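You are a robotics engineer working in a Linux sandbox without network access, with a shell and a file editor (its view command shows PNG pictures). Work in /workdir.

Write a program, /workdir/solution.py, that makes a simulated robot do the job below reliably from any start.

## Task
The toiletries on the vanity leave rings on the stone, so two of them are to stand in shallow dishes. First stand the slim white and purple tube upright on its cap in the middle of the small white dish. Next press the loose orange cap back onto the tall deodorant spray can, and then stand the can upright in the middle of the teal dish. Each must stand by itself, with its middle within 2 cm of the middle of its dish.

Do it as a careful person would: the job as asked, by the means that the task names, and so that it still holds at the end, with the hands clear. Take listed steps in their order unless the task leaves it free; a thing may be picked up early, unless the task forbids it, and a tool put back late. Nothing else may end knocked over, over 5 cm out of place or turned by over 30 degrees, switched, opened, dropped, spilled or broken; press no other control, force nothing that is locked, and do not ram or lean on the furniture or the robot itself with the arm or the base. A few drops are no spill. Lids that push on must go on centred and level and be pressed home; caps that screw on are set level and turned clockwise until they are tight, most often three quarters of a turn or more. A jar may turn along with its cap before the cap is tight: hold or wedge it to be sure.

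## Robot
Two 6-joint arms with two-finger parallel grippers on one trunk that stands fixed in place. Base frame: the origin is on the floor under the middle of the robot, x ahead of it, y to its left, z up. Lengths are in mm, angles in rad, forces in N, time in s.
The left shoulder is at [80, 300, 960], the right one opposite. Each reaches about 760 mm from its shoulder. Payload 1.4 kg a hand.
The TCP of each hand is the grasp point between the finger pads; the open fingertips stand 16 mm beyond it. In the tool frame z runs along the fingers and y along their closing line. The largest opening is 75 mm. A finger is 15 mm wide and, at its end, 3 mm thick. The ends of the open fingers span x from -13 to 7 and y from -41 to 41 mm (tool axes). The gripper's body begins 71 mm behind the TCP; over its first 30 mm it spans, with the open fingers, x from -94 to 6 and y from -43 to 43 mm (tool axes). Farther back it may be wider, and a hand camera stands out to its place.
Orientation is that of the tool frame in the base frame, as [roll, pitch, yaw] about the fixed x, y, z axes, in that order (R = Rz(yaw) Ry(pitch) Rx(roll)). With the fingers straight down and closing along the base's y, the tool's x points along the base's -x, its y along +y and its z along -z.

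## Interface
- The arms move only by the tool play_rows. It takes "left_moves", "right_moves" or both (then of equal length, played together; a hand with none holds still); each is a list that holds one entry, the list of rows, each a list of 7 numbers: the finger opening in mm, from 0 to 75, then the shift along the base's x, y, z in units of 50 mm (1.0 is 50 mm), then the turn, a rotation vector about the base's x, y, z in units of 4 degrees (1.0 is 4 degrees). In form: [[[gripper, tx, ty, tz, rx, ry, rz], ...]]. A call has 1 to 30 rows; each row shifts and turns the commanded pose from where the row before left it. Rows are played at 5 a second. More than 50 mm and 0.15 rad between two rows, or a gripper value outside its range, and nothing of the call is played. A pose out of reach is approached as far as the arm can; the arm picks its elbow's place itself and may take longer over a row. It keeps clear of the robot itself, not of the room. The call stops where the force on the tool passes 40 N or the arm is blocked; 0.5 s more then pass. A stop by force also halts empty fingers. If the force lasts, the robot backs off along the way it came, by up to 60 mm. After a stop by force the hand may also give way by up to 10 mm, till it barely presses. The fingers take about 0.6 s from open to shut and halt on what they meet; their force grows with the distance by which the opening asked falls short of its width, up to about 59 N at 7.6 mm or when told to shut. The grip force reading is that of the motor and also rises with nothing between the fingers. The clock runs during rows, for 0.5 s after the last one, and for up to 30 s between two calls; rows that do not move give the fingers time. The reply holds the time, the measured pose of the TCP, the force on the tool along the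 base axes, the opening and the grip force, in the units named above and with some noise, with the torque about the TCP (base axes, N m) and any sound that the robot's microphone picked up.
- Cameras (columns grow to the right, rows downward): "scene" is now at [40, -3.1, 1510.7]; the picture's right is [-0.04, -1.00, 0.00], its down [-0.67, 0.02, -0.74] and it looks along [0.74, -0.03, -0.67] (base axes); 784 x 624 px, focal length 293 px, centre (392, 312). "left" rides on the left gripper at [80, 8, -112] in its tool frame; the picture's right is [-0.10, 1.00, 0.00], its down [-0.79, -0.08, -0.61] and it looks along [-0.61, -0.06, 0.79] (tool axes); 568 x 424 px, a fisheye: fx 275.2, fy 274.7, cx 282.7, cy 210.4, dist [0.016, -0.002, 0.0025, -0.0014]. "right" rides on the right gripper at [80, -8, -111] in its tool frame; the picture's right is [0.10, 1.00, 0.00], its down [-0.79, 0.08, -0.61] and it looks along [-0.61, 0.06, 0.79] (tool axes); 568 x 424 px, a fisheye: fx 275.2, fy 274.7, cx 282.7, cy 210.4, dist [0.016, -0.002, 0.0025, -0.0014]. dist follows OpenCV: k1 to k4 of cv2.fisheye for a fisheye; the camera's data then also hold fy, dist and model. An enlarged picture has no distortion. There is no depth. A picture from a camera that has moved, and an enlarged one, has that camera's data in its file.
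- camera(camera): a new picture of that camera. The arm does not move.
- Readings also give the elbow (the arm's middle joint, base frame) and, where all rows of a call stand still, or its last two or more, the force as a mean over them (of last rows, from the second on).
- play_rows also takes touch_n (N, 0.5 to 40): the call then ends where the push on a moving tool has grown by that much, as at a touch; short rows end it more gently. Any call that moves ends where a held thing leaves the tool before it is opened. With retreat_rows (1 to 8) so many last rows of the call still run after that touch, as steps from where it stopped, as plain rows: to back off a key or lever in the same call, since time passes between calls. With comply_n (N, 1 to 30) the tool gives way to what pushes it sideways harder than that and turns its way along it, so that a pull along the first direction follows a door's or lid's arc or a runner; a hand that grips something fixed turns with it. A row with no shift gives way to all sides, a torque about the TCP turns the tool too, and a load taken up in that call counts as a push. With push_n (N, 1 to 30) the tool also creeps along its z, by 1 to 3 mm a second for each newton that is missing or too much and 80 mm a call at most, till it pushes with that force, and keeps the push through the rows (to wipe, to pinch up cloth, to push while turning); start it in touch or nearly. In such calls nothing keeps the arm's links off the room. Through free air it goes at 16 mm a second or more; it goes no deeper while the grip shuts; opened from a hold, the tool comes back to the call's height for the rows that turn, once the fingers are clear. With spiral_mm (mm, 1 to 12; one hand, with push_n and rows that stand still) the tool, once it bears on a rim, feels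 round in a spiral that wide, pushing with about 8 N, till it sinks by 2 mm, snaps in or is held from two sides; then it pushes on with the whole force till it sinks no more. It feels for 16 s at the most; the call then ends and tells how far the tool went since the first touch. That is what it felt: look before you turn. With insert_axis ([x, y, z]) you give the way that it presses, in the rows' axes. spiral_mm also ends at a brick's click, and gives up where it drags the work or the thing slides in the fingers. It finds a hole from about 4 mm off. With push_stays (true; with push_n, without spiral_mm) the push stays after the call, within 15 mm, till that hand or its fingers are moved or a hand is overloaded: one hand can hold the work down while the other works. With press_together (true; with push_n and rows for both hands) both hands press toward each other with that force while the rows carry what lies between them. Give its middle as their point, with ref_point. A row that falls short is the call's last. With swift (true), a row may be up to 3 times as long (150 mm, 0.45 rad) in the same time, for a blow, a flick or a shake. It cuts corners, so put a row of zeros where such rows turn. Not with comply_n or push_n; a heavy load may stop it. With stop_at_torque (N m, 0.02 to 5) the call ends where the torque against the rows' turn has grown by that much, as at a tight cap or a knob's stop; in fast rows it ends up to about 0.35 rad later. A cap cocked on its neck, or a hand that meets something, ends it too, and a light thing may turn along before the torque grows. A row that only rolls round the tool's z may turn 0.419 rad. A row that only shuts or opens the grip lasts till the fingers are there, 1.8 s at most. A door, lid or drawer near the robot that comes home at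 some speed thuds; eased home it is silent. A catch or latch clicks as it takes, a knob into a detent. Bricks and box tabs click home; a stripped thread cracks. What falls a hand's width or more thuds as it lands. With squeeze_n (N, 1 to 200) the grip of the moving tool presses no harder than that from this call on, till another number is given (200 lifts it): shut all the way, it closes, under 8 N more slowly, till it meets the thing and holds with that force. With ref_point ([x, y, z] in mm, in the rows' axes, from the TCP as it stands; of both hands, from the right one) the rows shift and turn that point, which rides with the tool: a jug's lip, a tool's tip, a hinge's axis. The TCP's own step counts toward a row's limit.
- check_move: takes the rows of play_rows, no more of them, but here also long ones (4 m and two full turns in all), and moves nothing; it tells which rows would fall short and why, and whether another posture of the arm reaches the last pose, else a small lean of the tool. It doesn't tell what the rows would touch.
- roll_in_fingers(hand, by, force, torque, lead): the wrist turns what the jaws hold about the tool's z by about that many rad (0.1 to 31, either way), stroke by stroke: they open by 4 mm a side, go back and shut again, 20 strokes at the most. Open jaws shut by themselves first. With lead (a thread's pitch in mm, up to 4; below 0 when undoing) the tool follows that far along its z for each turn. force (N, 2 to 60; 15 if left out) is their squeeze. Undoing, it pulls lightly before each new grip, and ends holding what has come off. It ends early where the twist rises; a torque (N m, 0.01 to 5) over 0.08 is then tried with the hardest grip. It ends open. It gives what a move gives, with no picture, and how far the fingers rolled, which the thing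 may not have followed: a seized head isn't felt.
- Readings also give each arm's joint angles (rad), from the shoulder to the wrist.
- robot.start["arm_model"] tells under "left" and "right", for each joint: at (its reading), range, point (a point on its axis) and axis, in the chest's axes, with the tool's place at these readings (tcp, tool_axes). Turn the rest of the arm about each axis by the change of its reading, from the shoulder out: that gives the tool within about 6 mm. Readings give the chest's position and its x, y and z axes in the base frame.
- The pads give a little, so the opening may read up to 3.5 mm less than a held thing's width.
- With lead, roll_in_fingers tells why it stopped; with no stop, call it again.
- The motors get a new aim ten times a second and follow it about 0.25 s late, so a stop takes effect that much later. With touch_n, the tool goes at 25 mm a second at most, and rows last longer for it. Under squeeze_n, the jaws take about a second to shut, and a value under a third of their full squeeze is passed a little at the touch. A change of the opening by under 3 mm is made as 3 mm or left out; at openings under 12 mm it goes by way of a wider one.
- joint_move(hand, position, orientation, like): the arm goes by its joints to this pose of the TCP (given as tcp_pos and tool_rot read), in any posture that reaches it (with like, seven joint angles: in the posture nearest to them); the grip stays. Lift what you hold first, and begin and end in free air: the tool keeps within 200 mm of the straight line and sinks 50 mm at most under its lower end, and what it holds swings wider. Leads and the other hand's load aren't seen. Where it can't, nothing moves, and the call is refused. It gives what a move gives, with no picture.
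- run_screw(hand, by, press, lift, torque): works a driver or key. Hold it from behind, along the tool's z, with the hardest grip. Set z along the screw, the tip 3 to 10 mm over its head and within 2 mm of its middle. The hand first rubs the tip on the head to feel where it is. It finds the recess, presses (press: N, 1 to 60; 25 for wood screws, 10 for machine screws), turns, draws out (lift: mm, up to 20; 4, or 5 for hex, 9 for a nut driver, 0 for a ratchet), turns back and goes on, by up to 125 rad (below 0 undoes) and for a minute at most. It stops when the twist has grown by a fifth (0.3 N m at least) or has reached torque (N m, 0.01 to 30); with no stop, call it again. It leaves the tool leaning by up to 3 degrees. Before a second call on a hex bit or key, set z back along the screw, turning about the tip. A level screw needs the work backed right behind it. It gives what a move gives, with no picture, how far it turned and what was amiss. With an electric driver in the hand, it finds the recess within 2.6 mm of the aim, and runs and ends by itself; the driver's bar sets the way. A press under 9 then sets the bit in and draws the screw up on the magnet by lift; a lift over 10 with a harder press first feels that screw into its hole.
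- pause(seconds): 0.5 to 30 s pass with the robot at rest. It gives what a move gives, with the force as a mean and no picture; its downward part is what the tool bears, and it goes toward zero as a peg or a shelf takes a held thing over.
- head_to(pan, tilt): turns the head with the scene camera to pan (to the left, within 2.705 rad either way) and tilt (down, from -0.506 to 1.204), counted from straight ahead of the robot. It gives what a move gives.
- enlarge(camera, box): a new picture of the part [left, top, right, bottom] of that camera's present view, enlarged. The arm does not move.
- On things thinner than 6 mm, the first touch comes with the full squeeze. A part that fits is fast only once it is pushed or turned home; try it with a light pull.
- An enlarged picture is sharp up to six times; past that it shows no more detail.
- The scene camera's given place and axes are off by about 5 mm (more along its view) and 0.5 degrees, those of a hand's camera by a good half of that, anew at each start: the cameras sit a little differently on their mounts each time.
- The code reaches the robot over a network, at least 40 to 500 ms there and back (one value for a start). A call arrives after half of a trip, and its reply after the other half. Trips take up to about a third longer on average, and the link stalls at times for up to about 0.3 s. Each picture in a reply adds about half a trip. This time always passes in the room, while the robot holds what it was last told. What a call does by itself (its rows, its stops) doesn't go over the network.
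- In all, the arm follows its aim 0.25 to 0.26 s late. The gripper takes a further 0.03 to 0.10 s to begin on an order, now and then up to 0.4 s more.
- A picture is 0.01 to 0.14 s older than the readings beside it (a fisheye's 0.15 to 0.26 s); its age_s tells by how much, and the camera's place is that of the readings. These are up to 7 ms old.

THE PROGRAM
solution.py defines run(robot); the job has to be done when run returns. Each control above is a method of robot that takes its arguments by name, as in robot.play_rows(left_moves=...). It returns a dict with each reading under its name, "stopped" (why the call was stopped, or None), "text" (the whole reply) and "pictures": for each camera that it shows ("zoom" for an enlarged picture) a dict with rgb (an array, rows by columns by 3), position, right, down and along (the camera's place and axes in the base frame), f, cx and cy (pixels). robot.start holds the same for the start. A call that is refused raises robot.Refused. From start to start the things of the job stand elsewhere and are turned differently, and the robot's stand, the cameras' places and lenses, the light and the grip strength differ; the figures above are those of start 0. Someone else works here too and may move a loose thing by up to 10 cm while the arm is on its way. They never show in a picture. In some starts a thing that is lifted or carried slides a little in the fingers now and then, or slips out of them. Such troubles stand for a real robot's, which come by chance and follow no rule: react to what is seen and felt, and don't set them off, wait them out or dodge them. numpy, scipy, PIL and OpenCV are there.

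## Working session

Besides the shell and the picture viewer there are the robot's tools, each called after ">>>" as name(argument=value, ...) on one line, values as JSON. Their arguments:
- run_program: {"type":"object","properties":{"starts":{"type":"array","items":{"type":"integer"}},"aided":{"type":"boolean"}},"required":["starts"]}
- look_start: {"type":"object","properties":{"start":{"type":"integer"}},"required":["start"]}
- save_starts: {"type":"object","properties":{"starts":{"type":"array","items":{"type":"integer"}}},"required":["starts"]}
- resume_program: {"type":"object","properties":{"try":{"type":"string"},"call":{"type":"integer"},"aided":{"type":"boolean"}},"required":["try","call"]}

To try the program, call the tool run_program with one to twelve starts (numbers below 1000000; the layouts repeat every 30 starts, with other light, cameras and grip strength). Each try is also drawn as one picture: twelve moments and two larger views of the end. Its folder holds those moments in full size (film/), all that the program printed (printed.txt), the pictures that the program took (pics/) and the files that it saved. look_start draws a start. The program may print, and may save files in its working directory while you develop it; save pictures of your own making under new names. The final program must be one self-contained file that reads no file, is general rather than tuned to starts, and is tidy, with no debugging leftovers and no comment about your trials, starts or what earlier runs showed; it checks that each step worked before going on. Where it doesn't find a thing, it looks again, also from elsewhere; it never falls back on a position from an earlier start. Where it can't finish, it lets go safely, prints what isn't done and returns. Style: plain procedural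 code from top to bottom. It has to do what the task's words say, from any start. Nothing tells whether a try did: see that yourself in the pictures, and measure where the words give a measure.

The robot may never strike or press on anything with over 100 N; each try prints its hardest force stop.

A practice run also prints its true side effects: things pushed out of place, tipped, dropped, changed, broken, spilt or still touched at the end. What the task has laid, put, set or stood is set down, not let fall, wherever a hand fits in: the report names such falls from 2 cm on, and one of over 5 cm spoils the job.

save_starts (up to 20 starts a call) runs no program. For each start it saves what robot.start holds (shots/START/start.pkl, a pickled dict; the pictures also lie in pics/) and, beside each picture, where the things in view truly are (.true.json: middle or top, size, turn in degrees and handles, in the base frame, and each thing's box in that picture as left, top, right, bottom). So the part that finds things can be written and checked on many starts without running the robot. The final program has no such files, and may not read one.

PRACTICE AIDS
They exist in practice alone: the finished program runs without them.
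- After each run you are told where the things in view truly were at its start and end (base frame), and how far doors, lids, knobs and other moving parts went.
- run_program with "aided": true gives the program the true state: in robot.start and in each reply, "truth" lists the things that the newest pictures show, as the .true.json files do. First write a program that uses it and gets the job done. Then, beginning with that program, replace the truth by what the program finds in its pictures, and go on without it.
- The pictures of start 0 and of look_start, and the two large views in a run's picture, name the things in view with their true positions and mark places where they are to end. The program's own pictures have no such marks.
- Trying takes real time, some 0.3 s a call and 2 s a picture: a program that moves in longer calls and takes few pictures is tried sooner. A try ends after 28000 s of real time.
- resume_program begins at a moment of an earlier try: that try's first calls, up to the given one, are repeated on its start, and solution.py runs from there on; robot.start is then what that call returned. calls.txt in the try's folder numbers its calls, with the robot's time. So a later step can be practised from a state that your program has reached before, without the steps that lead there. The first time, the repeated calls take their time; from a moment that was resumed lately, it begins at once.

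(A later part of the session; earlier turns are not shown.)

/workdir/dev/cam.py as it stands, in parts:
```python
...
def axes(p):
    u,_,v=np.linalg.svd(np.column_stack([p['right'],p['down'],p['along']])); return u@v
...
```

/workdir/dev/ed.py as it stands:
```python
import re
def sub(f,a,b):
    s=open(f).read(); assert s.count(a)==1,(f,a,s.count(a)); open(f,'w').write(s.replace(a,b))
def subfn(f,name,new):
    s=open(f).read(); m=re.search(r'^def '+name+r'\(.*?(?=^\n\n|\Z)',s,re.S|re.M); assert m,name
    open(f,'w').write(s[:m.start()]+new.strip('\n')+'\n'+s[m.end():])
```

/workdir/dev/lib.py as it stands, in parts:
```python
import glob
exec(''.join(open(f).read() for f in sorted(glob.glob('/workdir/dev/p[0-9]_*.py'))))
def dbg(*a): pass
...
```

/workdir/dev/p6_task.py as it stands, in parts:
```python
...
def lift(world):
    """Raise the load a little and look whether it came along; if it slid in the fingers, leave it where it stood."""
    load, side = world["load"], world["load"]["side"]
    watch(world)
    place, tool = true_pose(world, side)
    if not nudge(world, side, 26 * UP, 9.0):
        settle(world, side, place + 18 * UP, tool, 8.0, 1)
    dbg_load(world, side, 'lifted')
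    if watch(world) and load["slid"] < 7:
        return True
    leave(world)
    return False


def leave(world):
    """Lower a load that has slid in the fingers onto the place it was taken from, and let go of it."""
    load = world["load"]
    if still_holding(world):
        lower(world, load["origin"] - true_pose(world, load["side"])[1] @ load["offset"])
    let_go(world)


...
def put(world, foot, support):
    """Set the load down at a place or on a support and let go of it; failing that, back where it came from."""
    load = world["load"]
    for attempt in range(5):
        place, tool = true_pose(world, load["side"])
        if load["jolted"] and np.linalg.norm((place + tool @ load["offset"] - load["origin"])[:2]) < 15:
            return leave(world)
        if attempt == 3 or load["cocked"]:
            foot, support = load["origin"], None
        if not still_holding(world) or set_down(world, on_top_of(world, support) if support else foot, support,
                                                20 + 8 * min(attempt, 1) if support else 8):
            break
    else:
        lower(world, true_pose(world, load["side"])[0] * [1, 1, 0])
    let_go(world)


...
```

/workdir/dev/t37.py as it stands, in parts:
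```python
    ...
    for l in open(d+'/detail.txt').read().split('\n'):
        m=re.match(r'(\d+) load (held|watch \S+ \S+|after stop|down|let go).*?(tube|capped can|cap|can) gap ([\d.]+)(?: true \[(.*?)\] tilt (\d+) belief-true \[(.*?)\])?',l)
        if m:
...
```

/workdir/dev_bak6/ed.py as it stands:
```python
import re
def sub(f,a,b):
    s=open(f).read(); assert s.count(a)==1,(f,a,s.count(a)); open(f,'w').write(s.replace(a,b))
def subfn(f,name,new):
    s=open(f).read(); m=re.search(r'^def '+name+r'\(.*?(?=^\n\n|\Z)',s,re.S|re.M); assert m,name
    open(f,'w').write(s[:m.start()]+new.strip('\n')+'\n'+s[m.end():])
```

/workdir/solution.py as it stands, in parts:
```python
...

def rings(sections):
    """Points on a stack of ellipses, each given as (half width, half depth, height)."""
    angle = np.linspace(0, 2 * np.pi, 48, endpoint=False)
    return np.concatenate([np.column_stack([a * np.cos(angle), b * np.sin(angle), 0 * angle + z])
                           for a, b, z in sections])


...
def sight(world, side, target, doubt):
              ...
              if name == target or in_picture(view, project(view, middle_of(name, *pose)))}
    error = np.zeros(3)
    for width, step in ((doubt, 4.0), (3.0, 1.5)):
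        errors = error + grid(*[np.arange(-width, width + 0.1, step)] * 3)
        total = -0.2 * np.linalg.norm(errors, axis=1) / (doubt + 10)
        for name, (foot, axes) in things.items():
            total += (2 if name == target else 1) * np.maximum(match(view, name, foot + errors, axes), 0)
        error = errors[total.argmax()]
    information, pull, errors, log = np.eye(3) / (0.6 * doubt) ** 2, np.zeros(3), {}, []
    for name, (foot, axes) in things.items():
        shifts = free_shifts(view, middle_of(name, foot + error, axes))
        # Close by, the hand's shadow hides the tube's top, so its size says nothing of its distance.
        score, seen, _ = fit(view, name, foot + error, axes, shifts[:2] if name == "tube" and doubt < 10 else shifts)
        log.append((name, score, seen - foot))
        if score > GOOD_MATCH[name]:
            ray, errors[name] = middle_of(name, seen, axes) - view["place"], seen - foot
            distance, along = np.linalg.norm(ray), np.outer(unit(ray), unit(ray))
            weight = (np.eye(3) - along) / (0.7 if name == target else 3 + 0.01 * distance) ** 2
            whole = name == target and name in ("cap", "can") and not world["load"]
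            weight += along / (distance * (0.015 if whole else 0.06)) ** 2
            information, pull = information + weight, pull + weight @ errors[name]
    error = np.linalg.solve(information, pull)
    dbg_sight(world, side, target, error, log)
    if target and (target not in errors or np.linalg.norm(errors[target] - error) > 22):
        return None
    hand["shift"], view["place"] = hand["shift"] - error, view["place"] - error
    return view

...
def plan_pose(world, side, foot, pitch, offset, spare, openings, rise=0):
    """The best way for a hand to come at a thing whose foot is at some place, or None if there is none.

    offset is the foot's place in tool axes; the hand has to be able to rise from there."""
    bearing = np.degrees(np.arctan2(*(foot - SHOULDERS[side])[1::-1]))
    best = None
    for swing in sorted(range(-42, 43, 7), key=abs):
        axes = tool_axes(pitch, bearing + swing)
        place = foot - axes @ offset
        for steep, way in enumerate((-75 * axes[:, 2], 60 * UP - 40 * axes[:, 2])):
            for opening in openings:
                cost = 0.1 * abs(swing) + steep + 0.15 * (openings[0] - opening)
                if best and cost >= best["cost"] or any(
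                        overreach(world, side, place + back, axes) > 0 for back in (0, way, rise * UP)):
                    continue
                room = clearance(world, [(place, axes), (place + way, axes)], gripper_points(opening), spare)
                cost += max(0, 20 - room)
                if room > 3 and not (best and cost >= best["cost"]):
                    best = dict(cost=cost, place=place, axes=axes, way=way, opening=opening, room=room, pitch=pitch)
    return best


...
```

>>> run_program(starts=[141,142,143,144,146,147,148,149,161,163,166,170], aided=true)

```text
start 141: the program ran to its end; ended at 392 s after 245 calls; force stops 0; side effects: none; picture: runs/032_start141/film.png
truly, at the start (base frame, mm): night serum middle [608.0, 125.0, 950.0], turned 103.0 degrees; shell dish middle [570.0, 20.0, 906.0], turned 0.0 degrees; deodorant spray middle [636.0, -210.0, 986.0], turned -98.0 degrees; ring dish middle [580.0, -110.0, 908.0], turned 0.0 degrees; deodorant cap middle [650.0, 210.0, 914.0], turned 0.0 degrees; top vanity drawer middle [693.0, -9.0, 765.0], slid to 0.0 (shut 0.0, open 390.0); jar candle middle [760.0, 48.0, 932.0], turned 0.0 degrees
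truly, at the end (base frame, mm): night serum middle [574.0, 19.0, 957.0], turned 93.0 degrees; shell dish middle [570.0, 20.0, 906.0], turned 0.0 degrees; deodorant spray middle [584.0, -107.0, 993.0], turned -84.0 degrees; ring dish middle [580.0, -110.0, 908.0], turned 0.0 degrees; deodorant cap middle [584.0, -107.0, 1072.0], turned -43.0 degrees
truly, parts that move: top vanity drawer slides from 0 (shut) to 390 (open) mm: 0 at the start, 0 to 0 on the way, 0 at the end; hand soap pump slides from 0 (shut) to 14 (open) mm: -0 at the start, -0 to -0 on the way, -0 at the end; rose hand wash pump slides from 0 (shut) to 14 (open) mm: -0 at the start, -0 to -0 on the way, -0 at the end; middle vanity drawer slides from 0 (shut) to 390 (open) mm: 0 at the start, 0 to 0 on the way, 0 at the end; right sink hot tap turns from 0 (shut) to 80 (open) degrees: 0 at the start, 0 to 0 on the way, 0 at the end; left sink cold tap turns from 0 (shut) to 80 (open) degrees: 0 at the start, 0 to 0 on the way, 0 at the end
All done.

start 142: the program ran to its end; ended at 355 s after 233 calls; force stops 0; side effects: none; picture: runs/032_start142/film.png
truly, at the start (base frame, mm): night serum middle [607.0, 142.0, 950.0], turned -69.0 degrees; shell dish middle [520.0, 20.0, 906.0], turned 0.0 degrees; deodorant spray middle [470.0, -221.0, 986.0], turned -85.0 degrees; ring dish middle [530.0, -110.0, 908.0], turned 0.0 degrees; deodorant cap middle [600.0, 210.0, 914.0], turned 0.0 degrees; jar candle middle [710.0, 48.0, 932.0], turned 0.0 degrees; top vanity drawer middle [643.0, -9.0, 765.0], slid to 0.0 (shut 0.0, open 390.0); hand soap middle [812.0, 255.0, 971.0], turned -50.0 degrees
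truly, at the end (base frame, mm): night serum middle [521.0, 21.0, 957.0], turned -49.0 degrees; shell dish middle [520.0, 20.0, 906.0], turned 0.0 degrees; deodorant spray middle [533.0, -107.0, 993.0], turned -73.0 degrees; ring dish middle [530.0, -110.0, 908.0], turned 0.0 degrees; deodorant cap middle [533.0, -107.0, 1072.0], turned -41.0 degrees
truly, parts that move: top vanity drawer slides from 0 (shut) to 390 (open) mm: 0 at the start, 0 to 0 on the way, 0 at the end; hand soap pump slides from 0 (shut) to 14 (open) mm: -0 at the start, -0 to -0 on the way, -0 at the end; dental tape lid turns from 0 (shut) to 120 (open) degrees: -0 at the start, -0 to -0 on the way, -0 at the end; left sink cold tap turns from 0 (shut) to 80 (open) degrees: 0 at the start, 0 to 0 on the way, 0 at the end; rose hand wash pump slides from 0 (shut) to 14 (open) mm: -0 at the start, -0 to -0 on the way, -0 at the end; middle vanity drawer slides from 0 (shut) to 390 (open) mm: 0 at the start, 0 to 0 on the way, 0 at the end
All done.

start 143: the program ran to its end; ended at 400 s after 245 calls; force stops 0; side effects: none; picture: runs/032_start143/film.png
truly, at the start (base frame, mm): night serum middle [466.0, 145.0, 950.0], turned -137.0 degrees; shell dish middle [470.0, 20.0, 906.0], turned 0.0 degrees; deodorant spray middle [602.0, -62.0, 986.0], turned 61.0 degrees; ring dish middle [480.0, -110.0, 908.0], turned 0.0 degrees; deodorant cap middle [550.0, 210.0, 914.0], turned 0.0 degrees; top vanity drawer middle [593.0, -9.0, 765.0], slid to 0.0 (shut 0.0, open 390.0); jar candle middle [660.0, 48.0, 932.0], turned 0.0 degrees
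truly, at the end (base frame, mm): night serum middle [475.0, 17.0, 957.0], turned -158.0 degrees; shell dish middle [470.0, 20.0, 906.0], turned 0.0 degrees; deodorant spray middle [484.0, -108.0, 993.0], turned 66.0 degrees; ring dish middle [480.0, -110.0, 908.0], turned 0.0 degrees; deodorant cap middle [484.0, -108.0, 1072.0], turned -32.0 degrees
truly, parts that move: top vanity drawer slides from 0 (shut) to 390 (open) mm: 0 at the start, 0 to 0 on the way, 0 at the end; hand soap pump slides from 0 (shut) to 14 (open) mm: -0 at the start, -0 to -0 on the way, -0 at the end; rose hand wash pump slides from 0 (shut) to 14 (open) mm: -0 at the start, -0 to -0 on the way, -0 at the end; middle vanity drawer slides from 0 (shut) to 390 (open) mm: 0 at the start, 0 to 0 on the way, 0 at the end; right sink hot tap turns from 0 (shut) to 80 (open) degrees: 0 at the start, 0 to 0 on the way, 0 at the end; left sink cold tap turns from 0 (shut) to 80 (open) degrees: 0 at the start, 0 to 0 on the way, 0 at the end; dental tape lid turns from 0 (shut) to 120 (open) degrees: -0 at the start, -0 to -0 on the way, -0 at the end
All done.

start 144: the program ran to its end; ended at 355 s after 244 calls; force stops 0; side effects: none; picture: runs/032_start144/film.png
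truly, at the start (base frame, mm): night serum middle [468.0, 127.0, 950.0], turned 7.0 degrees; shell dish middle [520.0, 20.0, 906.0], turned 0.0 degrees; deodorant spray middle [705.0, -136.0, 986.0], turned 67.0 degrees; ring dish middle [530.0, -110.0, 908.0], turned 0.0 degrees; deodorant cap middle [600.0, 210.0, 914.0], turned 0.0 degrees; top vanity drawer middle [643.0, -9.0, 765.0], slid to 0.0 (shut 0.0, open 390.0); jar candle middle [710.0, 48.0, 932.0], turned 0.0 degrees; hand soap middle [812.0, 255.0, 971.0], turned -50.0 degrees
truly, at the end (base frame, mm): night serum middle [523.0, 17.0, 957.0], turned -9.0 degrees; shell dish middle [520.0, 20.0, 906.0], turned 0.0 degrees; deodorant spray middle [529.0, -111.0, 993.0], turned 74.0 degrees; ring dish middle [530.0, -110.0, 908.0], turned 0.0 degrees; deodorant cap middle [529.0, -111.0, 1072.0], turned -36.0 degrees
truly, parts that move: top vanity drawer slides from 0 (shut) to 390 (open) mm: 0 at the start, 0 to 0 on the way, 0 at the end; dental tape lid turns from 0 (shut) to 120 (open) degrees: -0 at the start, -0 to -0 on the way, -0 at the end; hand soap pump slides from 0 (shut) to 14 (open) mm: -0 at the start, -0 to -0 on the way, -0 at the end; rose hand wash pump slides from 0 (shut) to 14 (open) mm: -0 at the start, -0 to -0 on the way, -0 at the end; middle vanity drawer slides from 0 (shut) to 390 (open) mm: 0 at the start, 0 to 0 on the way, 0 at the end; right sink hot tap turns from 0 (shut) to 80 (open) degrees: 0 at the start, 0 to 0 on the way, 0 at the end; left sink cold tap turns from 0 (shut) to 80 (open) degrees: 0 at the start, 0 to 0 on the way, 0 at the end
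All done.

start 146: the program ran to its end; ended at 427 s after 238 calls; force stops 0; side effects: none; picture: runs/032_start146/film.png
truly, at the start (base frame, mm): night serum middle [530.0, 111.0, 950.0], turned -95.0 degrees; shell dish middle [520.0, 20.0, 906.0], turned 0.0 degrees; deodorant spray middle [632.0, -187.0, 986.0], turned 123.0 degrees; ring dish middle [530.0, -110.0, 908.0], turned 0.0 degrees; deodorant cap middle [600.0, 210.0, 914.0], turned 0.0 degrees; top vanity drawer middle [643.0, -9.0, 765.0], slid to 0.0 (shut 0.0, open 390.0); jar candle middle [710.0, 48.0, 932.0], turned 0.0 degrees; hand soap middle [812.0, 255.0, 971.0], turned -50.0 degrees
truly, at the end (base frame, mm): night serum middle [528.0, 23.0, 957.0], turned -104.0 degrees; shell dish middle [520.0, 20.0, 906.0], turned 0.0 degrees; deodorant spray middle [535.0, -107.0, 993.0], turned 134.0 degrees; ring dish middle [530.0, -110.0, 908.0], turned 0.0 degrees; deodorant cap middle [535.0, -107.0, 1072.0], turned -37.0 degrees
truly, parts that move: top vanity drawer slides from 0 (shut) to 390 (open) mm: 0 at the start, 0 to 0 on the way, 0 at the end; dental tape lid turns from 0 (shut) to 120 (open) degrees: -0 at the start, -0 to -0 on the way, -0 at the end; hand soap pump slides from 0 (shut) to 14 (open) mm: -0 at the start, -0 to -0 on the way, -0 at the end; rose hand wash pump slides from 0 (shut) to 14 (open) mm: -0 at the start, -0 to -0 on the way, -0 at the end; middle vanity drawer slides from 0 (shut) to 390 (open) mm: 0 at the start, 0 to 0 on the way, 0 at the end; left sink cold tap turns from 0 (shut) to 80 (open) degrees: 0 at the start, 0 to 0 on the way, 0 at the end; right sink hot tap turns from 0 (shut) to 80 (open) degrees: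 0 at the start, 0 to 0 on the way, 0 at the end
All done.

start 147: the program ran to its end; ended at 351 s after 231 calls; force stops 0; side effects: none; picture: runs/032_start147/film.png
truly, at the start (base frame, mm): night serum middle [563.0, 164.0, 950.0], turned 7.0 degrees; shell dish middle [520.0, 70.0, 906.0], turned 0.0 degrees; deodorant spray middle [497.0, -157.0, 986.0], turned 99.0 degrees; ring dish middle [530.0, -60.0, 908.0], turned 0.0 degrees; deodorant cap middle [600.0, 260.0, 914.0], turned 0.0 degrees; jar candle middle [710.0, 98.0, 932.0], turned 0.0 degrees; top vanity drawer middle [643.0, 41.0, 765.0], slid to 0.0 (shut 0.0, open 390.0); hand soap middle [812.0, 305.0, 971.0], turned -50.0 degrees; hand soap pump middle [806.0, 300.0, 1074.0], slid to -0.0 (shut 0.0, open 14.0)
truly, at the end (base frame, mm): night serum middle [522.0, 64.0, 957.0], turned -7.0 degrees; shell dish middle [520.0, 70.0, 906.0], turned 0.0 degrees; deodorant spray middle [535.0, -57.0, 993.0], turned 109.0 degrees; ring dish middle [530.0, -60.0, 908.0], turned 0.0 degrees; deodorant cap middle [535.0, -57.0, 1072.0], turned -32.0 degrees
truly, parts that move: top vanity drawer slides from 0 (shut) to 390 (open) mm: 0 at the start, 0 to 0 on the way, 0 at the end; hand soap pump slides from 0 (shut) to 14 (open) mm: -0 at the start, -0 to -0 on the way, -0 at the end; dental tape lid turns from 0 (shut) to 120 (open) degrees: -0 at the start, -0 to -0 on the way, -0 at the end; rose hand wash pump slides from 0 (shut) to 14 (open) mm: -0 at the start, -0 to -0 on the way, -0 at the end; middle vanity drawer slides from 0 (shut) to 390 (open) mm: 0 at the start, 0 to 0 on the way, 0 at the end; left sink cold tap turns from 0 (shut) to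 80 (open) degrees: 0 at the start, 0 to 0 on the way, 0 at the end
All done.

start 148: the program ran to its end; ended at 361 s after 247 calls; force stops 0; side effects: none; picture: runs/032_start148/film.png
truly, at the start (base frame, mm): night serum middle [481.0, 46.0, 950.0], turned -167.0 degrees; shell dish middle [520.0, -30.0, 906.0], turned 0.0 degrees; deodorant spray middle [681.0, -116.0, 986.0], turned -69.0 degrees; ring dish middle [530.0, -160.0, 908.0], turned 0.0 degrees; deodorant cap middle [600.0, 160.0, 914.0], turned 0.0 degrees; top vanity drawer middle [643.0, -59.0, 765.0], slid to 0.0 (shut 0.0, open 390.0); jar candle middle [710.0, -2.0, 932.0], turned 0.0 degrees; hand soap middle [812.0, 205.0, 971.0], turned -50.0 degrees
truly, at the end (base frame, mm): night serum middle [525.0, -32.0, 957.0], turned -173.0 degrees; shell dish middle [520.0, -30.0, 906.0], turned 0.0 degrees; deodorant spray middle [533.0, -158.0, 993.0], turned -66.0 degrees; ring dish middle [530.0, -160.0, 908.0], turned 0.0 degrees; deodorant cap middle [533.0, -158.0, 1072.0], turned -35.0 degrees
truly, parts that move: top vanity drawer slides from 0 (shut) to 390 (open) mm: 0 at the start, 0 to 0 on the way, 0 at the end; dental tape lid turns from 0 (shut) to 120 (open) degrees: -0 at the start, -0 to -0 on the way, -0 at the end; hand soap pump slides from 0 (shut) to 14 (open) mm: -0 at the start, -0 to -0 on the way, -0 at the end; middle vanity drawer slides from 0 (shut) to 390 (open) mm: 0 at the start, 0 to 0 on the way, 0 at the end; rose hand wash pump slides from 0 (shut) to 14 (open) mm: -0 at the start, -0 to -0 on the way, -0 at the end; right sink hot tap turns from 0 (shut) to 80 (open) degrees: 0 at the start, 0 to 0 on the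 way, 0 at the end; left sink cold tap turns from 0 (shut) to 80 (open) degrees: 0 at the start, 0 to 0 on the way, 0 at the end
All done.

start 149: the program ran to its end; ended at 312 s after 214 calls; force stops 0; side effects: none; picture: runs/032_start149/film.png
truly, at the start (base frame, mm): night serum middle [523.0, 214.0, 950.0], turned 12.0 degrees; shell dish middle [520.0, 20.0, 906.0], turned 0.0 degrees; deodorant spray middle [578.0, -219.0, 986.0], turned 26.0 degrees; ring dish middle [530.0, -110.0, 908.0], turned 0.0 degrees; deodorant cap middle [600.0, 210.0, 914.0], turned 0.0 degrees; dental tape lid middle [614.0, -8.0, 748.0], turned to -0.0 degrees (shut 0.0, open 120.0); jar candle middle [710.0, 48.0, 932.0], turned 0.0 degrees; top vanity drawer middle [643.0, -9.0, 765.0], slid to 0.0 (shut 0.0, open 390.0); hand soap middle [812.0, 255.0, 971.0], turned -50.0 degrees
truly, at the end (base frame, mm): night serum middle [519.0, 14.0, 957.0], turned -23.0 degrees; shell dish middle [520.0, 20.0, 906.0], turned 0.0 degrees; deodorant spray middle [535.0, -106.0, 993.0], turned 38.0 degrees; ring dish middle [530.0, -110.0, 908.0], turned 0.0 degrees; deodorant cap middle [535.0, -106.0, 1072.0], turned -40.0 degrees
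truly, parts that move: dental tape lid turns from 0 (shut) to 120 (open) degrees: -0 at the start, -0 to -0 on the way, -0 at the end; top vanity drawer slides from 0 (shut) to 390 (open) mm: 0 at the start, 0 to 0 on the way, 0 at the end; hand soap pump slides from 0 (shut) to 14 (open) mm: -0 at the start, -0 to -0 on the way, -0 at the end; left sink cold tap turns from 0 (shut) to 80 (open) degrees: 0 at the start, 0 to 0 on the way, 0 at the end; rose hand wash pump slides from 0 (shut) to 14 (open) mm: -0 at the start, -0 to -0 on the way, -0 at the end; middle vanity drawer slides from 0 (shut) to 390 (open) mm: 0 at the start, 0 to 0 on the way, 0 at the end; right sink hot tap turns from 0 (shut) to 80 (open) degrees: 0 at the start, 0 to 0 on the way, 0 at the end
All done.

start 161: the program ran to its end; ended at 376 s after 247 calls; force stops 0; side effects: none; picture: runs/032_start161/film.png
truly, at the start (base frame, mm): night serum middle [548.0, 221.0, 950.0], turned -66.0 degrees; shell dish middle [570.0, 70.0, 906.0], turned 0.0 degrees; deodorant spray middle [704.0, -15.0, 986.0], turned 24.0 degrees; ring dish middle [580.0, -60.0, 908.0], turned 0.0 degrees; deodorant cap middle [650.0, 260.0, 914.0], turned 0.0 degrees; top vanity drawer middle [693.0, 41.0, 765.0], slid to 0.0 (shut 0.0, open 390.0); jar candle middle [760.0, 98.0, 932.0], turned 0.0 degrees
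truly, at the end (base frame, mm): night serum middle [572.0, 68.0, 957.0], turned -81.0 degrees; shell dish middle [570.0, 70.0, 906.0], turned 0.0 degrees; deodorant spray middle [581.0, -60.0, 993.0], turned 25.0 degrees; ring dish middle [580.0, -60.0, 908.0], turned 0.0 degrees; deodorant cap middle [581.0, -60.0, 1072.0], turned -30.0 degrees
truly, parts that move: top vanity drawer slides from 0 (shut) to 390 (open) mm: 0 at the start, 0 to 0 on the way, 0 at the end; hand soap pump slides from 0 (shut) to 14 (open) mm: -0 at the start, -0 to -0 on the way, -0 at the end; rose hand wash pump slides from 0 (shut) to 14 (open) mm: -0 at the start, -0 to -0 on the way, -0 at the end; middle vanity drawer slides from 0 (shut) to 390 (open) mm: 0 at the start, 0 to 0 on the way, 0 at the end; right sink hot tap turns from 0 (shut) to 80 (open) degrees: 0 at the start, 0 to 0 on the way, 0 at the end; left sink cold tap turns from 0 (shut) to 80 (open) degrees: 0 at the start, 0 to 0 on the way, 0 at the end; dental tape lid turns from 0 (shut) to 120 (open) degrees: -0 at the start, -0 to -0 on the way, -0 at the end
All done.

start 163: the program ran to its end; ended at 424 s after 249 calls; force stops 0; side effects: none; picture: runs/032_start163/film.png
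truly, at the start (base frame, mm): night serum middle [623.0, 28.0, 950.0], turned -30.0 degrees; shell dish middle [520.0, 20.0, 906.0], turned 0.0 degrees; deodorant spray middle [638.0, -213.0, 986.0], turned 169.0 degrees; ring dish middle [530.0, -110.0, 908.0], turned 0.0 degrees; deodorant cap middle [600.0, 210.0, 914.0], turned 0.0 degrees; dental tape lid middle [614.0, -8.0, 748.0], turned to -0.0 degrees (shut 0.0, open 120.0); top vanity drawer middle [643.0, -9.0, 765.0], slid to 0.0 (shut 0.0, open 390.0); jar candle middle [710.0, 48.0, 932.0], turned 0.0 degrees; hand soap middle [812.0, 255.0, 971.0], turned -50.0 degrees
truly, at the end (base frame, mm): night serum middle [522.0, 18.0, 957.0], turned -40.0 degrees; shell dish middle [520.0, 20.0, 906.0], turned 0.0 degrees; deodorant spray middle [533.0, -110.0, 993.0], turned -174.0 degrees; ring dish middle [530.0, -110.0, 908.0], turned 0.0 degrees; deodorant cap middle [533.0, -110.0, 1072.0], turned -34.0 degrees
truly, parts that move: dental tape lid turns from 0 (shut) to 120 (open) degrees: -0 at the start, -0 to -0 on the way, -0 at the end; top vanity drawer slides from 0 (shut) to 390 (open) mm: 0 at the start, 0 to 0 on the way, 0 at the end; hand soap pump slides from 0 (shut) to 14 (open) mm: -0 at the start, -0 to -0 on the way, -0 at the end; rose hand wash pump slides from 0 (shut) to 14 (open) mm: -0 at the start, -0 to -0 on the way, -0 at the end; middle vanity drawer slides from 0 (shut) to 390 (open) mm: 0 at the start, 0 to 0 on the way, 0 at the end; right sink hot tap turns from 0 (shut) to 80 (open) degrees: 0 at the start, 0 to 0 on the way, 0 at the end; left sink cold tap turns from 0 (shut) to 80 (open) degrees: 0 at the start, 0 to 0 on the way, 0 at the end
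All done.

start 166: the program ran to its end; ended at 372 s after 247 calls; force stops 0; side effects: none; picture: runs/032_start166/film.png
truly, at the start (base frame, mm): night serum middle [615.0, 154.0, 950.0], turned -171.0 degrees; shell dish middle [520.0, 20.0, 906.0], turned 0.0 degrees; deodorant spray middle [668.0, -156.0, 986.0], turned -126.0 degrees; ring dish middle [530.0, -110.0, 908.0], turned 0.0 degrees; deodorant cap middle [600.0, 210.0, 914.0], turned 0.0 degrees; top vanity drawer middle [643.0, -9.0, 765.0], slid to 0.0 (shut 0.0, open 390.0); jar candle middle [710.0, 48.0, 932.0], turned 0.0 degrees; hand soap middle [812.0, 255.0, 971.0], turned -50.0 degrees
truly, at the end (base frame, mm): night serum middle [525.0, 16.0, 957.0], turned -153.0 degrees; shell dish middle [520.0, 20.0, 906.0], turned 0.0 degrees; deodorant spray middle [528.0, -110.0, 993.0], turned -115.0 degrees; ring dish middle [530.0, -110.0, 908.0], turned 0.0 degrees; deodorant cap middle [528.0, -110.0, 1072.0], turned -36.0 degrees
truly, parts that move: top vanity drawer slides from 0 (shut) to 390 (open) mm: 0 at the start, 0 to 0 on the way, 0 at the end; dental tape lid turns from 0 (shut) to 120 (open) degrees: -0 at the start, -0 to -0 on the way, -0 at the end; hand soap pump slides from 0 (shut) to 14 (open) mm: -0 at the start, -0 to -0 on the way, -0 at the end; left sink cold tap turns from 0 (shut) to 80 (open) degrees: 0 at the start, 0 to 0 on the way, 0 at the end; rose hand wash pump slides from 0 (shut) to 14 (open) mm: -0 at the start, -0 to -0 on the way, -0 at the end; middle vanity drawer slides from 0 (shut) to 390 (open) mm: 0 at the start, 0 to 0 on the way, 0 at the end; right sink hot tap turns from 0 (shut) to 80 (open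) degrees: 0 at the start, 0 to 0 on the way, 0 at the end
All done.

start 170: the program ran to its end; ended at 345 s after 221 calls; force stops 0; side effects: none; picture: runs/032_start170/film.png
truly, at the start (base frame, mm): night serum middle [614.0, 83.0, 950.0], turned -90.0 degrees; shell dish middle [470.0, -30.0, 906.0], turned 0.0 degrees; deodorant spray middle [655.0, -201.0, 986.0], turned 12.0 degrees; ring dish middle [480.0, -160.0, 908.0], turned 0.0 degrees; deodorant cap middle [550.0, 160.0, 914.0], turned 0.0 degrees; top vanity drawer middle [593.0, -59.0, 765.0], slid to 0.0 (shut 0.0, open 390.0)
truly, at the end (base frame, mm): night serum middle [479.0, -32.0, 957.0], turned -96.0 degrees; shell dish middle [470.0, -30.0, 906.0], turned 0.0 degrees; deodorant spray middle [485.0, -162.0, 993.0], turned 26.0 degrees; ring dish middle [480.0, -160.0, 908.0], turned 0.0 degrees; deodorant cap middle [485.0, -162.0, 1072.0], turned -37.0 degrees
truly, parts that move: top vanity drawer slides from 0 (shut) to 390 (open) mm: 0 at the start, 0 to 0 on the way, 0 at the end; hand soap pump slides from 0 (shut) to 14 (open) mm: -0 at the start, -0 to -0 on the way, -0 at the end; left sink cold tap turns from 0 (shut) to 80 (open) degrees: 0 at the start, 0 to 0 on the way, 0 at the end; rose hand wash pump slides from 0 (shut) to 14 (open) mm: -0 at the start, -0 to -0 on the way, -0 at the end; middle vanity drawer slides from 0 (shut) to 390 (open) mm: 0 at the start, 0 to 0 on the way, 0 at the end; right sink hot tap turns from 0 (shut) to 80 (open) degrees: 0 at the start, 0 to 0 on the way, 0 at the end
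All done.
```

```bash
cd /workdir; python3 dev/t37.py 032 | sed 's/\. /./g' | cut -c1-160 | grep -E "==|/|!!|after|t[0-9][0-9]|no contact|False|\[-?[0-9][0-9]\]"; for d in runs/032*; do echo -n "${d:14} $(grep -c " pick " $d/detail.txt)/$(grep -c "load held" $d/detail.txt) put$(grep -c " put " $d/detail.txt) sh$(grep shoulder $d/detail.txt | awk '{print $3}' | tr '\n' ,) tube$(grep "found tube" $d/detail.txt | awk '{print $4}' | sort | head -1) head$(grep -c "from head" $d/detail.txt); "; done
```

```text
== 032_start141 All done.; 
== 032_start142 All done.; 
18 tube g24.2: 62/12.0[13]g22.6 down[1] 
97 cap g44.2: .../1.0 .down[0]g43.0 
== 032_start143 All done.; 
== 032_start144 All done.; 
== 032_start146 All done.; 
== 032_start147 All done.; 
166 capped g48.2: 36/10.0[18]g46.6 after[0] down[0] 
195 capped g48.6: .t6 .t9 .t8 .t7 .t6 .t6 down[-11] 
== 032_start148 All done.; 
153 cap g45.4: ...../1.0g44.2 .[-2] .....pressed 17.50 True down[-2]g48.2 
== 032_start149 All done.; 
19 tube g23.8: .....!!' 4 (left):  left the tool; the com after[-0]g12.5 ..........down[-1] 
180 capped g48.2: ../1.5 .....down[-1] 
== 032_start161 All done.; 
== 032_start163 All done.; 
19 tube g21.8: !!'left hand out of reach, approached as far as the arm can: row 3 (ro .........down[-2] 
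== 032_start166 All done.; 
== 032_start170 All done.; 
121 cap g47.3: ....g45.6 ......./-3.0 .[-2] .pressed 17.50 True down[0]g49.0 
181 capped g48.9: .12/5.5[49]g45.4t7 after[1]t7 ...t6 .t7 .t8 .t8 down[2]t12 
141 5/5 put5 sh0.79, tube0.70 head0; 142 5/5 put4 sh0.74, tube0.71 head0; 143 5/5 put5 sh0.81, tube0.78 head0; 144 5/5 put5 sh0.79, tube0.62 head0; 146 5/5 put8 sh0.63, tube0.73 head0; 147 5/5 put4 sh0.77, tube0.64 head0; 148 5/5 put5 sh0.74, tube0.82 head0; 149 4/4 put5 sh0.70, tube0.62 head1; 161 5/5 put5 sh0.75, tube0.71 head0; 163 5/5 put5 sh0.76, tube0.68 head0; 166 5/5 put5 sh0.77, tube0.79 head1; 170 4/4 put5 sh0.75, tube0.72 head1; 
```

```bash
cd /workdir; f(){ grep -vE "found|lean" $1 | sed 's/\. /./g; s/  */ /g; s/belief-true/bt/; s/load //' | cut -c1-170; }; echo 146; f runs/032_start146/detail.txt | grep -E "put|pick|above|carried|lower" | sed -n 1,16p; echo 149; f runs/032_start149/detail.txt | grep -vE "watch" | sed -n 6,22p; echo 170; f runs/032_start170/detail.txt | sed -n '/held capped/,$p'; echo 166; f runs/032_start166/detail.txt | grep -B2 -A3 "from head"
```

```text
146
7 pick tube right cost 27 room 24 pitch 44 yaw 41 open 75 way 52
25 put white dish right cost 7 room 13 pitch 44 yaw 35 open 56 way 52
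42 carried tube gap 25.70 true [515. 24.933.] tilt 1 bt [-4.1 -2.7 0.3]
44 above tube gap 25.70 true [522. 20.932.] tilt 1 bt [-3.3 -1.4 0.1] belief-goal [-0.7 -0.2 30.1]
53 lower [ 1.3 3.3 5.2 0.6 1.9 1.6 -0. -0.] contact [ 2.8 1.5 -0.]
60 pick cap left cost 23 room 19 pitch 38 yaw -10 open 75 way 46
75 put None left cost 2 room 18 pitch 38 yaw -20 open 75 way 46
82 carried cap gap 44.90 true [502.145.917.] tilt 1 bt [-1.2 -2.2 1.5]
86 above cap gap 44.90 true [497.136.915.] tilt 0 bt [ 0.5 -0.6 1.3] belief-goal [ 0.5 -1. 21.3]
95 lower [2.3 2.4 3.8 2.9 2.7 2.4 0.2 0.6] contact [ 1.9 -0.5 0.6]
101 pick cap right cost 34 room 16 pitch 34 yaw 45 open 75 way 42
116 put can right None
116 put can right None
116 put can right None
116 put None right cost 4 room 16 pitch 34 yaw 45 open 75 way 42
119 carried cap gap 45.10 true [497.133.907.] tilt 2 bt [ 0.6 -1.2 2.3]
149
21 lifted tube gap 23.80 true [519.213.910.] tilt 1 bt [0.9 1. 1.]
22 put white dish left cost 2 room 18 pitch 44 yaw -31 open 56 way 52
31 !! ['stopped in row 4 (left hand): the held thing left the tool; the commanded pose is now the measured one']
32 carried tube gap 12.50 true [516.158.895.] tilt 1 bt [ 3.2 1.9 41.3]
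34 after stop tube gap 12.50 true [516.158.895.] tilt 1 bt [ 3.1 1.8 -0.]
34 put white dish left cost 0 room 54 pitch 44 yaw -31 open 56 way 52
55 sight left white dish shift [ 3.5 8.8 -3.3] teal 0.75 [ 1.6 -1.1 -1.1] candl 0.94 [-6.6 0.9 1.4] white 0.36 [ 3.1 -0.6 -2.] can 0.66 [ 1.5 -3.1 0.3]
57 from head True [ 1.3 -0.4 0.]
58 sight left None shift [ 3.5 8.4 -3.3] teal 0.75 [ 1.9 -1.5 -1.4] candl 0.94 [-7.3 0.7 1.9] white 0.36 [ 1.9 -0.4 -2.] can 0.66 [ 1.7 -3.5 0.1]
58 carried tube gap 12.20 true [515. 21.934.] tilt 2 bt [2.8 1.4 0.6]
58 seen tube 0.59 [-0. -0. -1.3]
62 above tube gap 12.20 true [517. 17.925.] tilt 2 bt [ 3.6 3.5 -0.3] belief-goal [ 0.4 0.9 22.7]
66 lower [ 4.2 0.4 -0.] contact [ 1.2 -0.7 -0.7]
67 down tube gap 12.20 true [518. 16.902.] tilt 2 bt [ 4. 2.5 -0.6]
68 let go tube gap 56.40 true [519. 14.902.] tilt 0 bt [ 3.2 4.1 -0.4]
72 stopover [-24.6 117.3 0.]
72 pick cap left cost 23 room 19 pitch 38 yaw -9 open 75 way 46
170
181 held capped can gap 48.90 true [ 447.-277. 895.] tilt 0 bt [ 2.1 -2.9 0.]
184 lifted capped can gap 48.90 true [ 444.-276. 909.] tilt 2 bt [-1.4 -3.2 1.4]
185 watch 0.98 0.0 capped can gap 48.90 true [ 444.-276. 909.] tilt 2 bt [-1.6 -3.4 1.4]
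185 put teal dish right cost 0 room 65 pitch 30 yaw 18 open 75 way 37
187 watch 0.12 5.5 capped can gap 45.40 true [ 419.-280. 894.] tilt 7 bt [11.4 -0.5 48.8]
187 carried capped can gap 45.40 true [ 419.-280. 894.] tilt 7 bt [11.4 -0.5 48.8]
189 after stop capped can gap 45.40 true [ 419.-280. 894.] tilt 7 bt [10.8 -0.7 1.]
189 put teal dish right cost 0 room 66 pitch 30 yaw 18 open 75 way 37
191 watch 0.99 0.0 capped can gap 45.40 true [ 408.-281. 925.] tilt 5 bt [ 8.6 -1.4 -0.7]
193 watch 0.99 0.0 capped can gap 45.40 true [ 412.-267. 935.] tilt 5 bt [ 7.8 0.2 -1.1]
195 watch 0.99 0.0 capped can gap 45.20 true [ 422.-235. 934.] tilt 6 bt [9.6 0.9 0.2]
197 watch 0.99 0.0 capped can gap 45.20 true [ 435.-204. 934.] tilt 7 bt [10.9 2.2 0.6]
199 watch 0.99 0.0 capped can gap 45.20 true [ 448.-172. 932.] tilt 8 bt [11.9 4.4 1.8]
201 watch 0.99 0.0 capped can gap 45.20 true [ 449.-170. 934.] tilt 8 bt [12.3 4.2 1.1]
202 sight right teal dish shift [ 0.3 -5. -3.] teal 0.00 [ 3.6 4.2 -3.1] candl 0.48 [-5. -2.9 0.7] white -0.04 [-3.1 -4.1 2.2] tube 0.85 [ 1.3 0.6 -0.6]
204 from head True [1.2 1.8 0.]
205 sight right None shift [ 2.3 -4.8 -3.2] candl 0.49 [-5.5 -3.1 0.8] white -0.05 [-2.3 -4.5 1.9] tube 0.85 [ 1.3 -0.5 0.2]
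205 carried capped can gap 45.20 true [ 449.-170. 934.] tilt 8 bt [7.8 4.1 0.2]
205 seen capped can 0.39 [-11.5 -7.6 0.]
207 above capped can gap 45.20 true [ 465.-165. 934.] tilt 11 bt [13.1 3.4 1.4] belief-goal [-0.7 0.2 33.4]
215 lower [ 3.1 0.2 -0.1 -0.2 -0. -0. -0.] contact [1.8 0.6 0.9]
216 down capped can gap 45.10 true [ 466.-166. 901.] tilt 12 bt [15.2 5.2 1.8]
217 let go capped can gap 75.00 true [ 485.-162. 902.] tilt 0 bt [-1.6 1.9 6.6]
221 cpu 52.58
166
226 watch 0.98 0.0 capped can gap 48.30 true [ 525.-116. 939.] tilt 2 bt [-3.4 2.8 1.3]
227 sight right teal dish shift [ 6.2 2.2 -7.7] teal 0.34 [-5.8 -5.1 4.1] candl 0.56 [ 7. 7.9 -3.7] white 0.38 [-0.3 0.3 -0.1] tube 0.82 [ 2.5 4.2 -2.2]
229 from head True [-0.7 0.8 0.]
230 sight right None shift [ 6.9 3. -7.9] candl 0.56 [ 6.7 9.1 -3.8] white 0.38 [-0.1 1. -0.4] tube 0.82 [ 2.5 4.4 -2.4]
230 carried capped can gap 48.30 true [ 525.-116. 939.] tilt 2 bt [-2.7 -0. 2.6]
230 seen capped can 0.46 [5.2 0.5 0.]
```

```bash
cd /workdir/dev; cat > /tmp/e.py <<'E'
import sys; sys.path.insert(0,'/workdir/dev')
from ed import *
sub('p6_task.py','load["origin"])[:2]) < 15:','load["origin"])[:2]) < 25:')
E
python3 /tmp/e.py; cat > final.py <<'E'
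import glob,re
parts=[open(f).read().strip('\n') for f in sorted(glob.glob('/workdir/dev/p[1-6]_*.py'))]
s='\n\n\n'.join(parts)+'\n'
s=re.sub(r'^ *(dbg\w*\(|log\.append\().*\n','',s,flags=re.M)
def sub(a,b):
    global s
    assert s.count(a)==1,(a,s.count(a)); s=s.replace(a,b)
sub('information, pull, errors, log = np.eye(3) / (0.6 * doubt) ** 2, np.zeros(3), {}, []','information, pull, errors = np.eye(3) / (0.6 * doubt) ** 2, np.zeros(3), {}')
sub('opening=opening, room=room, pitch=pitch','opening=opening, pitch=pitch')
sub('''            whole = name == target and name in ("cap", "can") and not world["load"]
            weight += along / (distance * (0.015 if whole else 0.06)) ** 2''','''            in_full_view = name == target and name in ("cap", "can") and not world["load"]
            weight += along / (distance * (0.015 if in_full_view else 0.06)) ** 2''')
sub('''            return leave(world)
''','''            leave(world)
            return
''')
sub('''def rings(sections):''','''# ---------------------------------------------------------------- the things

def rings(sections):''')
s='''"""Stand the tube in the white dish, press the cap onto the spray can, and stand the can in the teal dish.

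The head camera finds the things on the counter, and the hand cameras correct the soft arms before each grip and
each setting down. After every move of a thing the counter is looked over afresh, and the first step that is not
yet done comes next. Lengths are in mm in the base frame; a thing's pose is its foot and its axes.
"""
'''+s
open('/workdir/solution.py','w').write(s)
E
python3 final.py; cd /workdir; python3 - <<'E'
import ast,re,builtins
s=open('solution.py').read(); t=ast.parse(s)
print(len(s.split('\n')),'lines; longest',max(map(len,s.split('\n'))), 'dbg' in s, re.findall(r'open\(|pickle|truth|\n\n\n\n',s))
top={n.name for n in t.body if isinstance(n,ast.FunctionDef)}|{x.id for n in t.body if isinstance(n,ast.Assign) for x in n.targets}
used={n.id for n in ast.walk(t) if isinstance(n,ast.Name) and isinstance(n.ctx,ast.Load)}
print('unused top',top-used)
for f in t.body:
    if isinstance(f,ast.FunctionDef):
        st={n.id for n in ast.walk(f) if isinstance(n,ast.Name) and isinstance(n.ctx,ast.Store)}|{a.arg for n in ast.walk(f) if isinstance(n,ast.arguments) for a in n.args+([n.vararg] if n.vararg else [])+([n.kwarg] if n.kwarg else [])}|{n.name for n in ast.walk(f) if isinstance(n,(ast.FunctionDef,ast.ExceptHandler)) and n is not f}
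        ld={n.id for n in ast.walk(f) if isinstance(n,ast.Name) and isinstance(n.ctx,ast.Load)}
        if st-ld-{'_'}: print(f.name,'unused',st-ld-{'_'})
        if ld-st-top-set(dir(builtins))-{'np','cv2','Rotation'}: print(f.name,'undefined',ld-st-top-set(dir(builtins))-{'np','cv2','Rotation'})
E
grep -n "#" solution.py | cut -c1-140
```

```text
1094 lines; longest 131 False []
unused top {'run'}
42:# ---------------------------------------------------------------- the things
57:# The part of each thing whose outline is looked for, and the room that the whole of it takes.
74:# ---------------------------------------------------------------- cameras
158:# ---------------------------------------------------------------- finding things
366:# ---------------------------------------------------------------- arms
460:# ---------------------------------------------------------------- looking
565:        # Close by, the hand's shadow hides the tube's top, so its size says nothing of its distance.
591:# ---------------------------------------------------------------- planning
598:# Ways to hold each thing (pitch of the fingers, height of the grip), best first.
607:# Steps of a route, of up to 20 mm each, between two looks at the load.
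747:# ---------------------------------------------------------------- handling
983:# ---------------------------------------------------------------- the job
```

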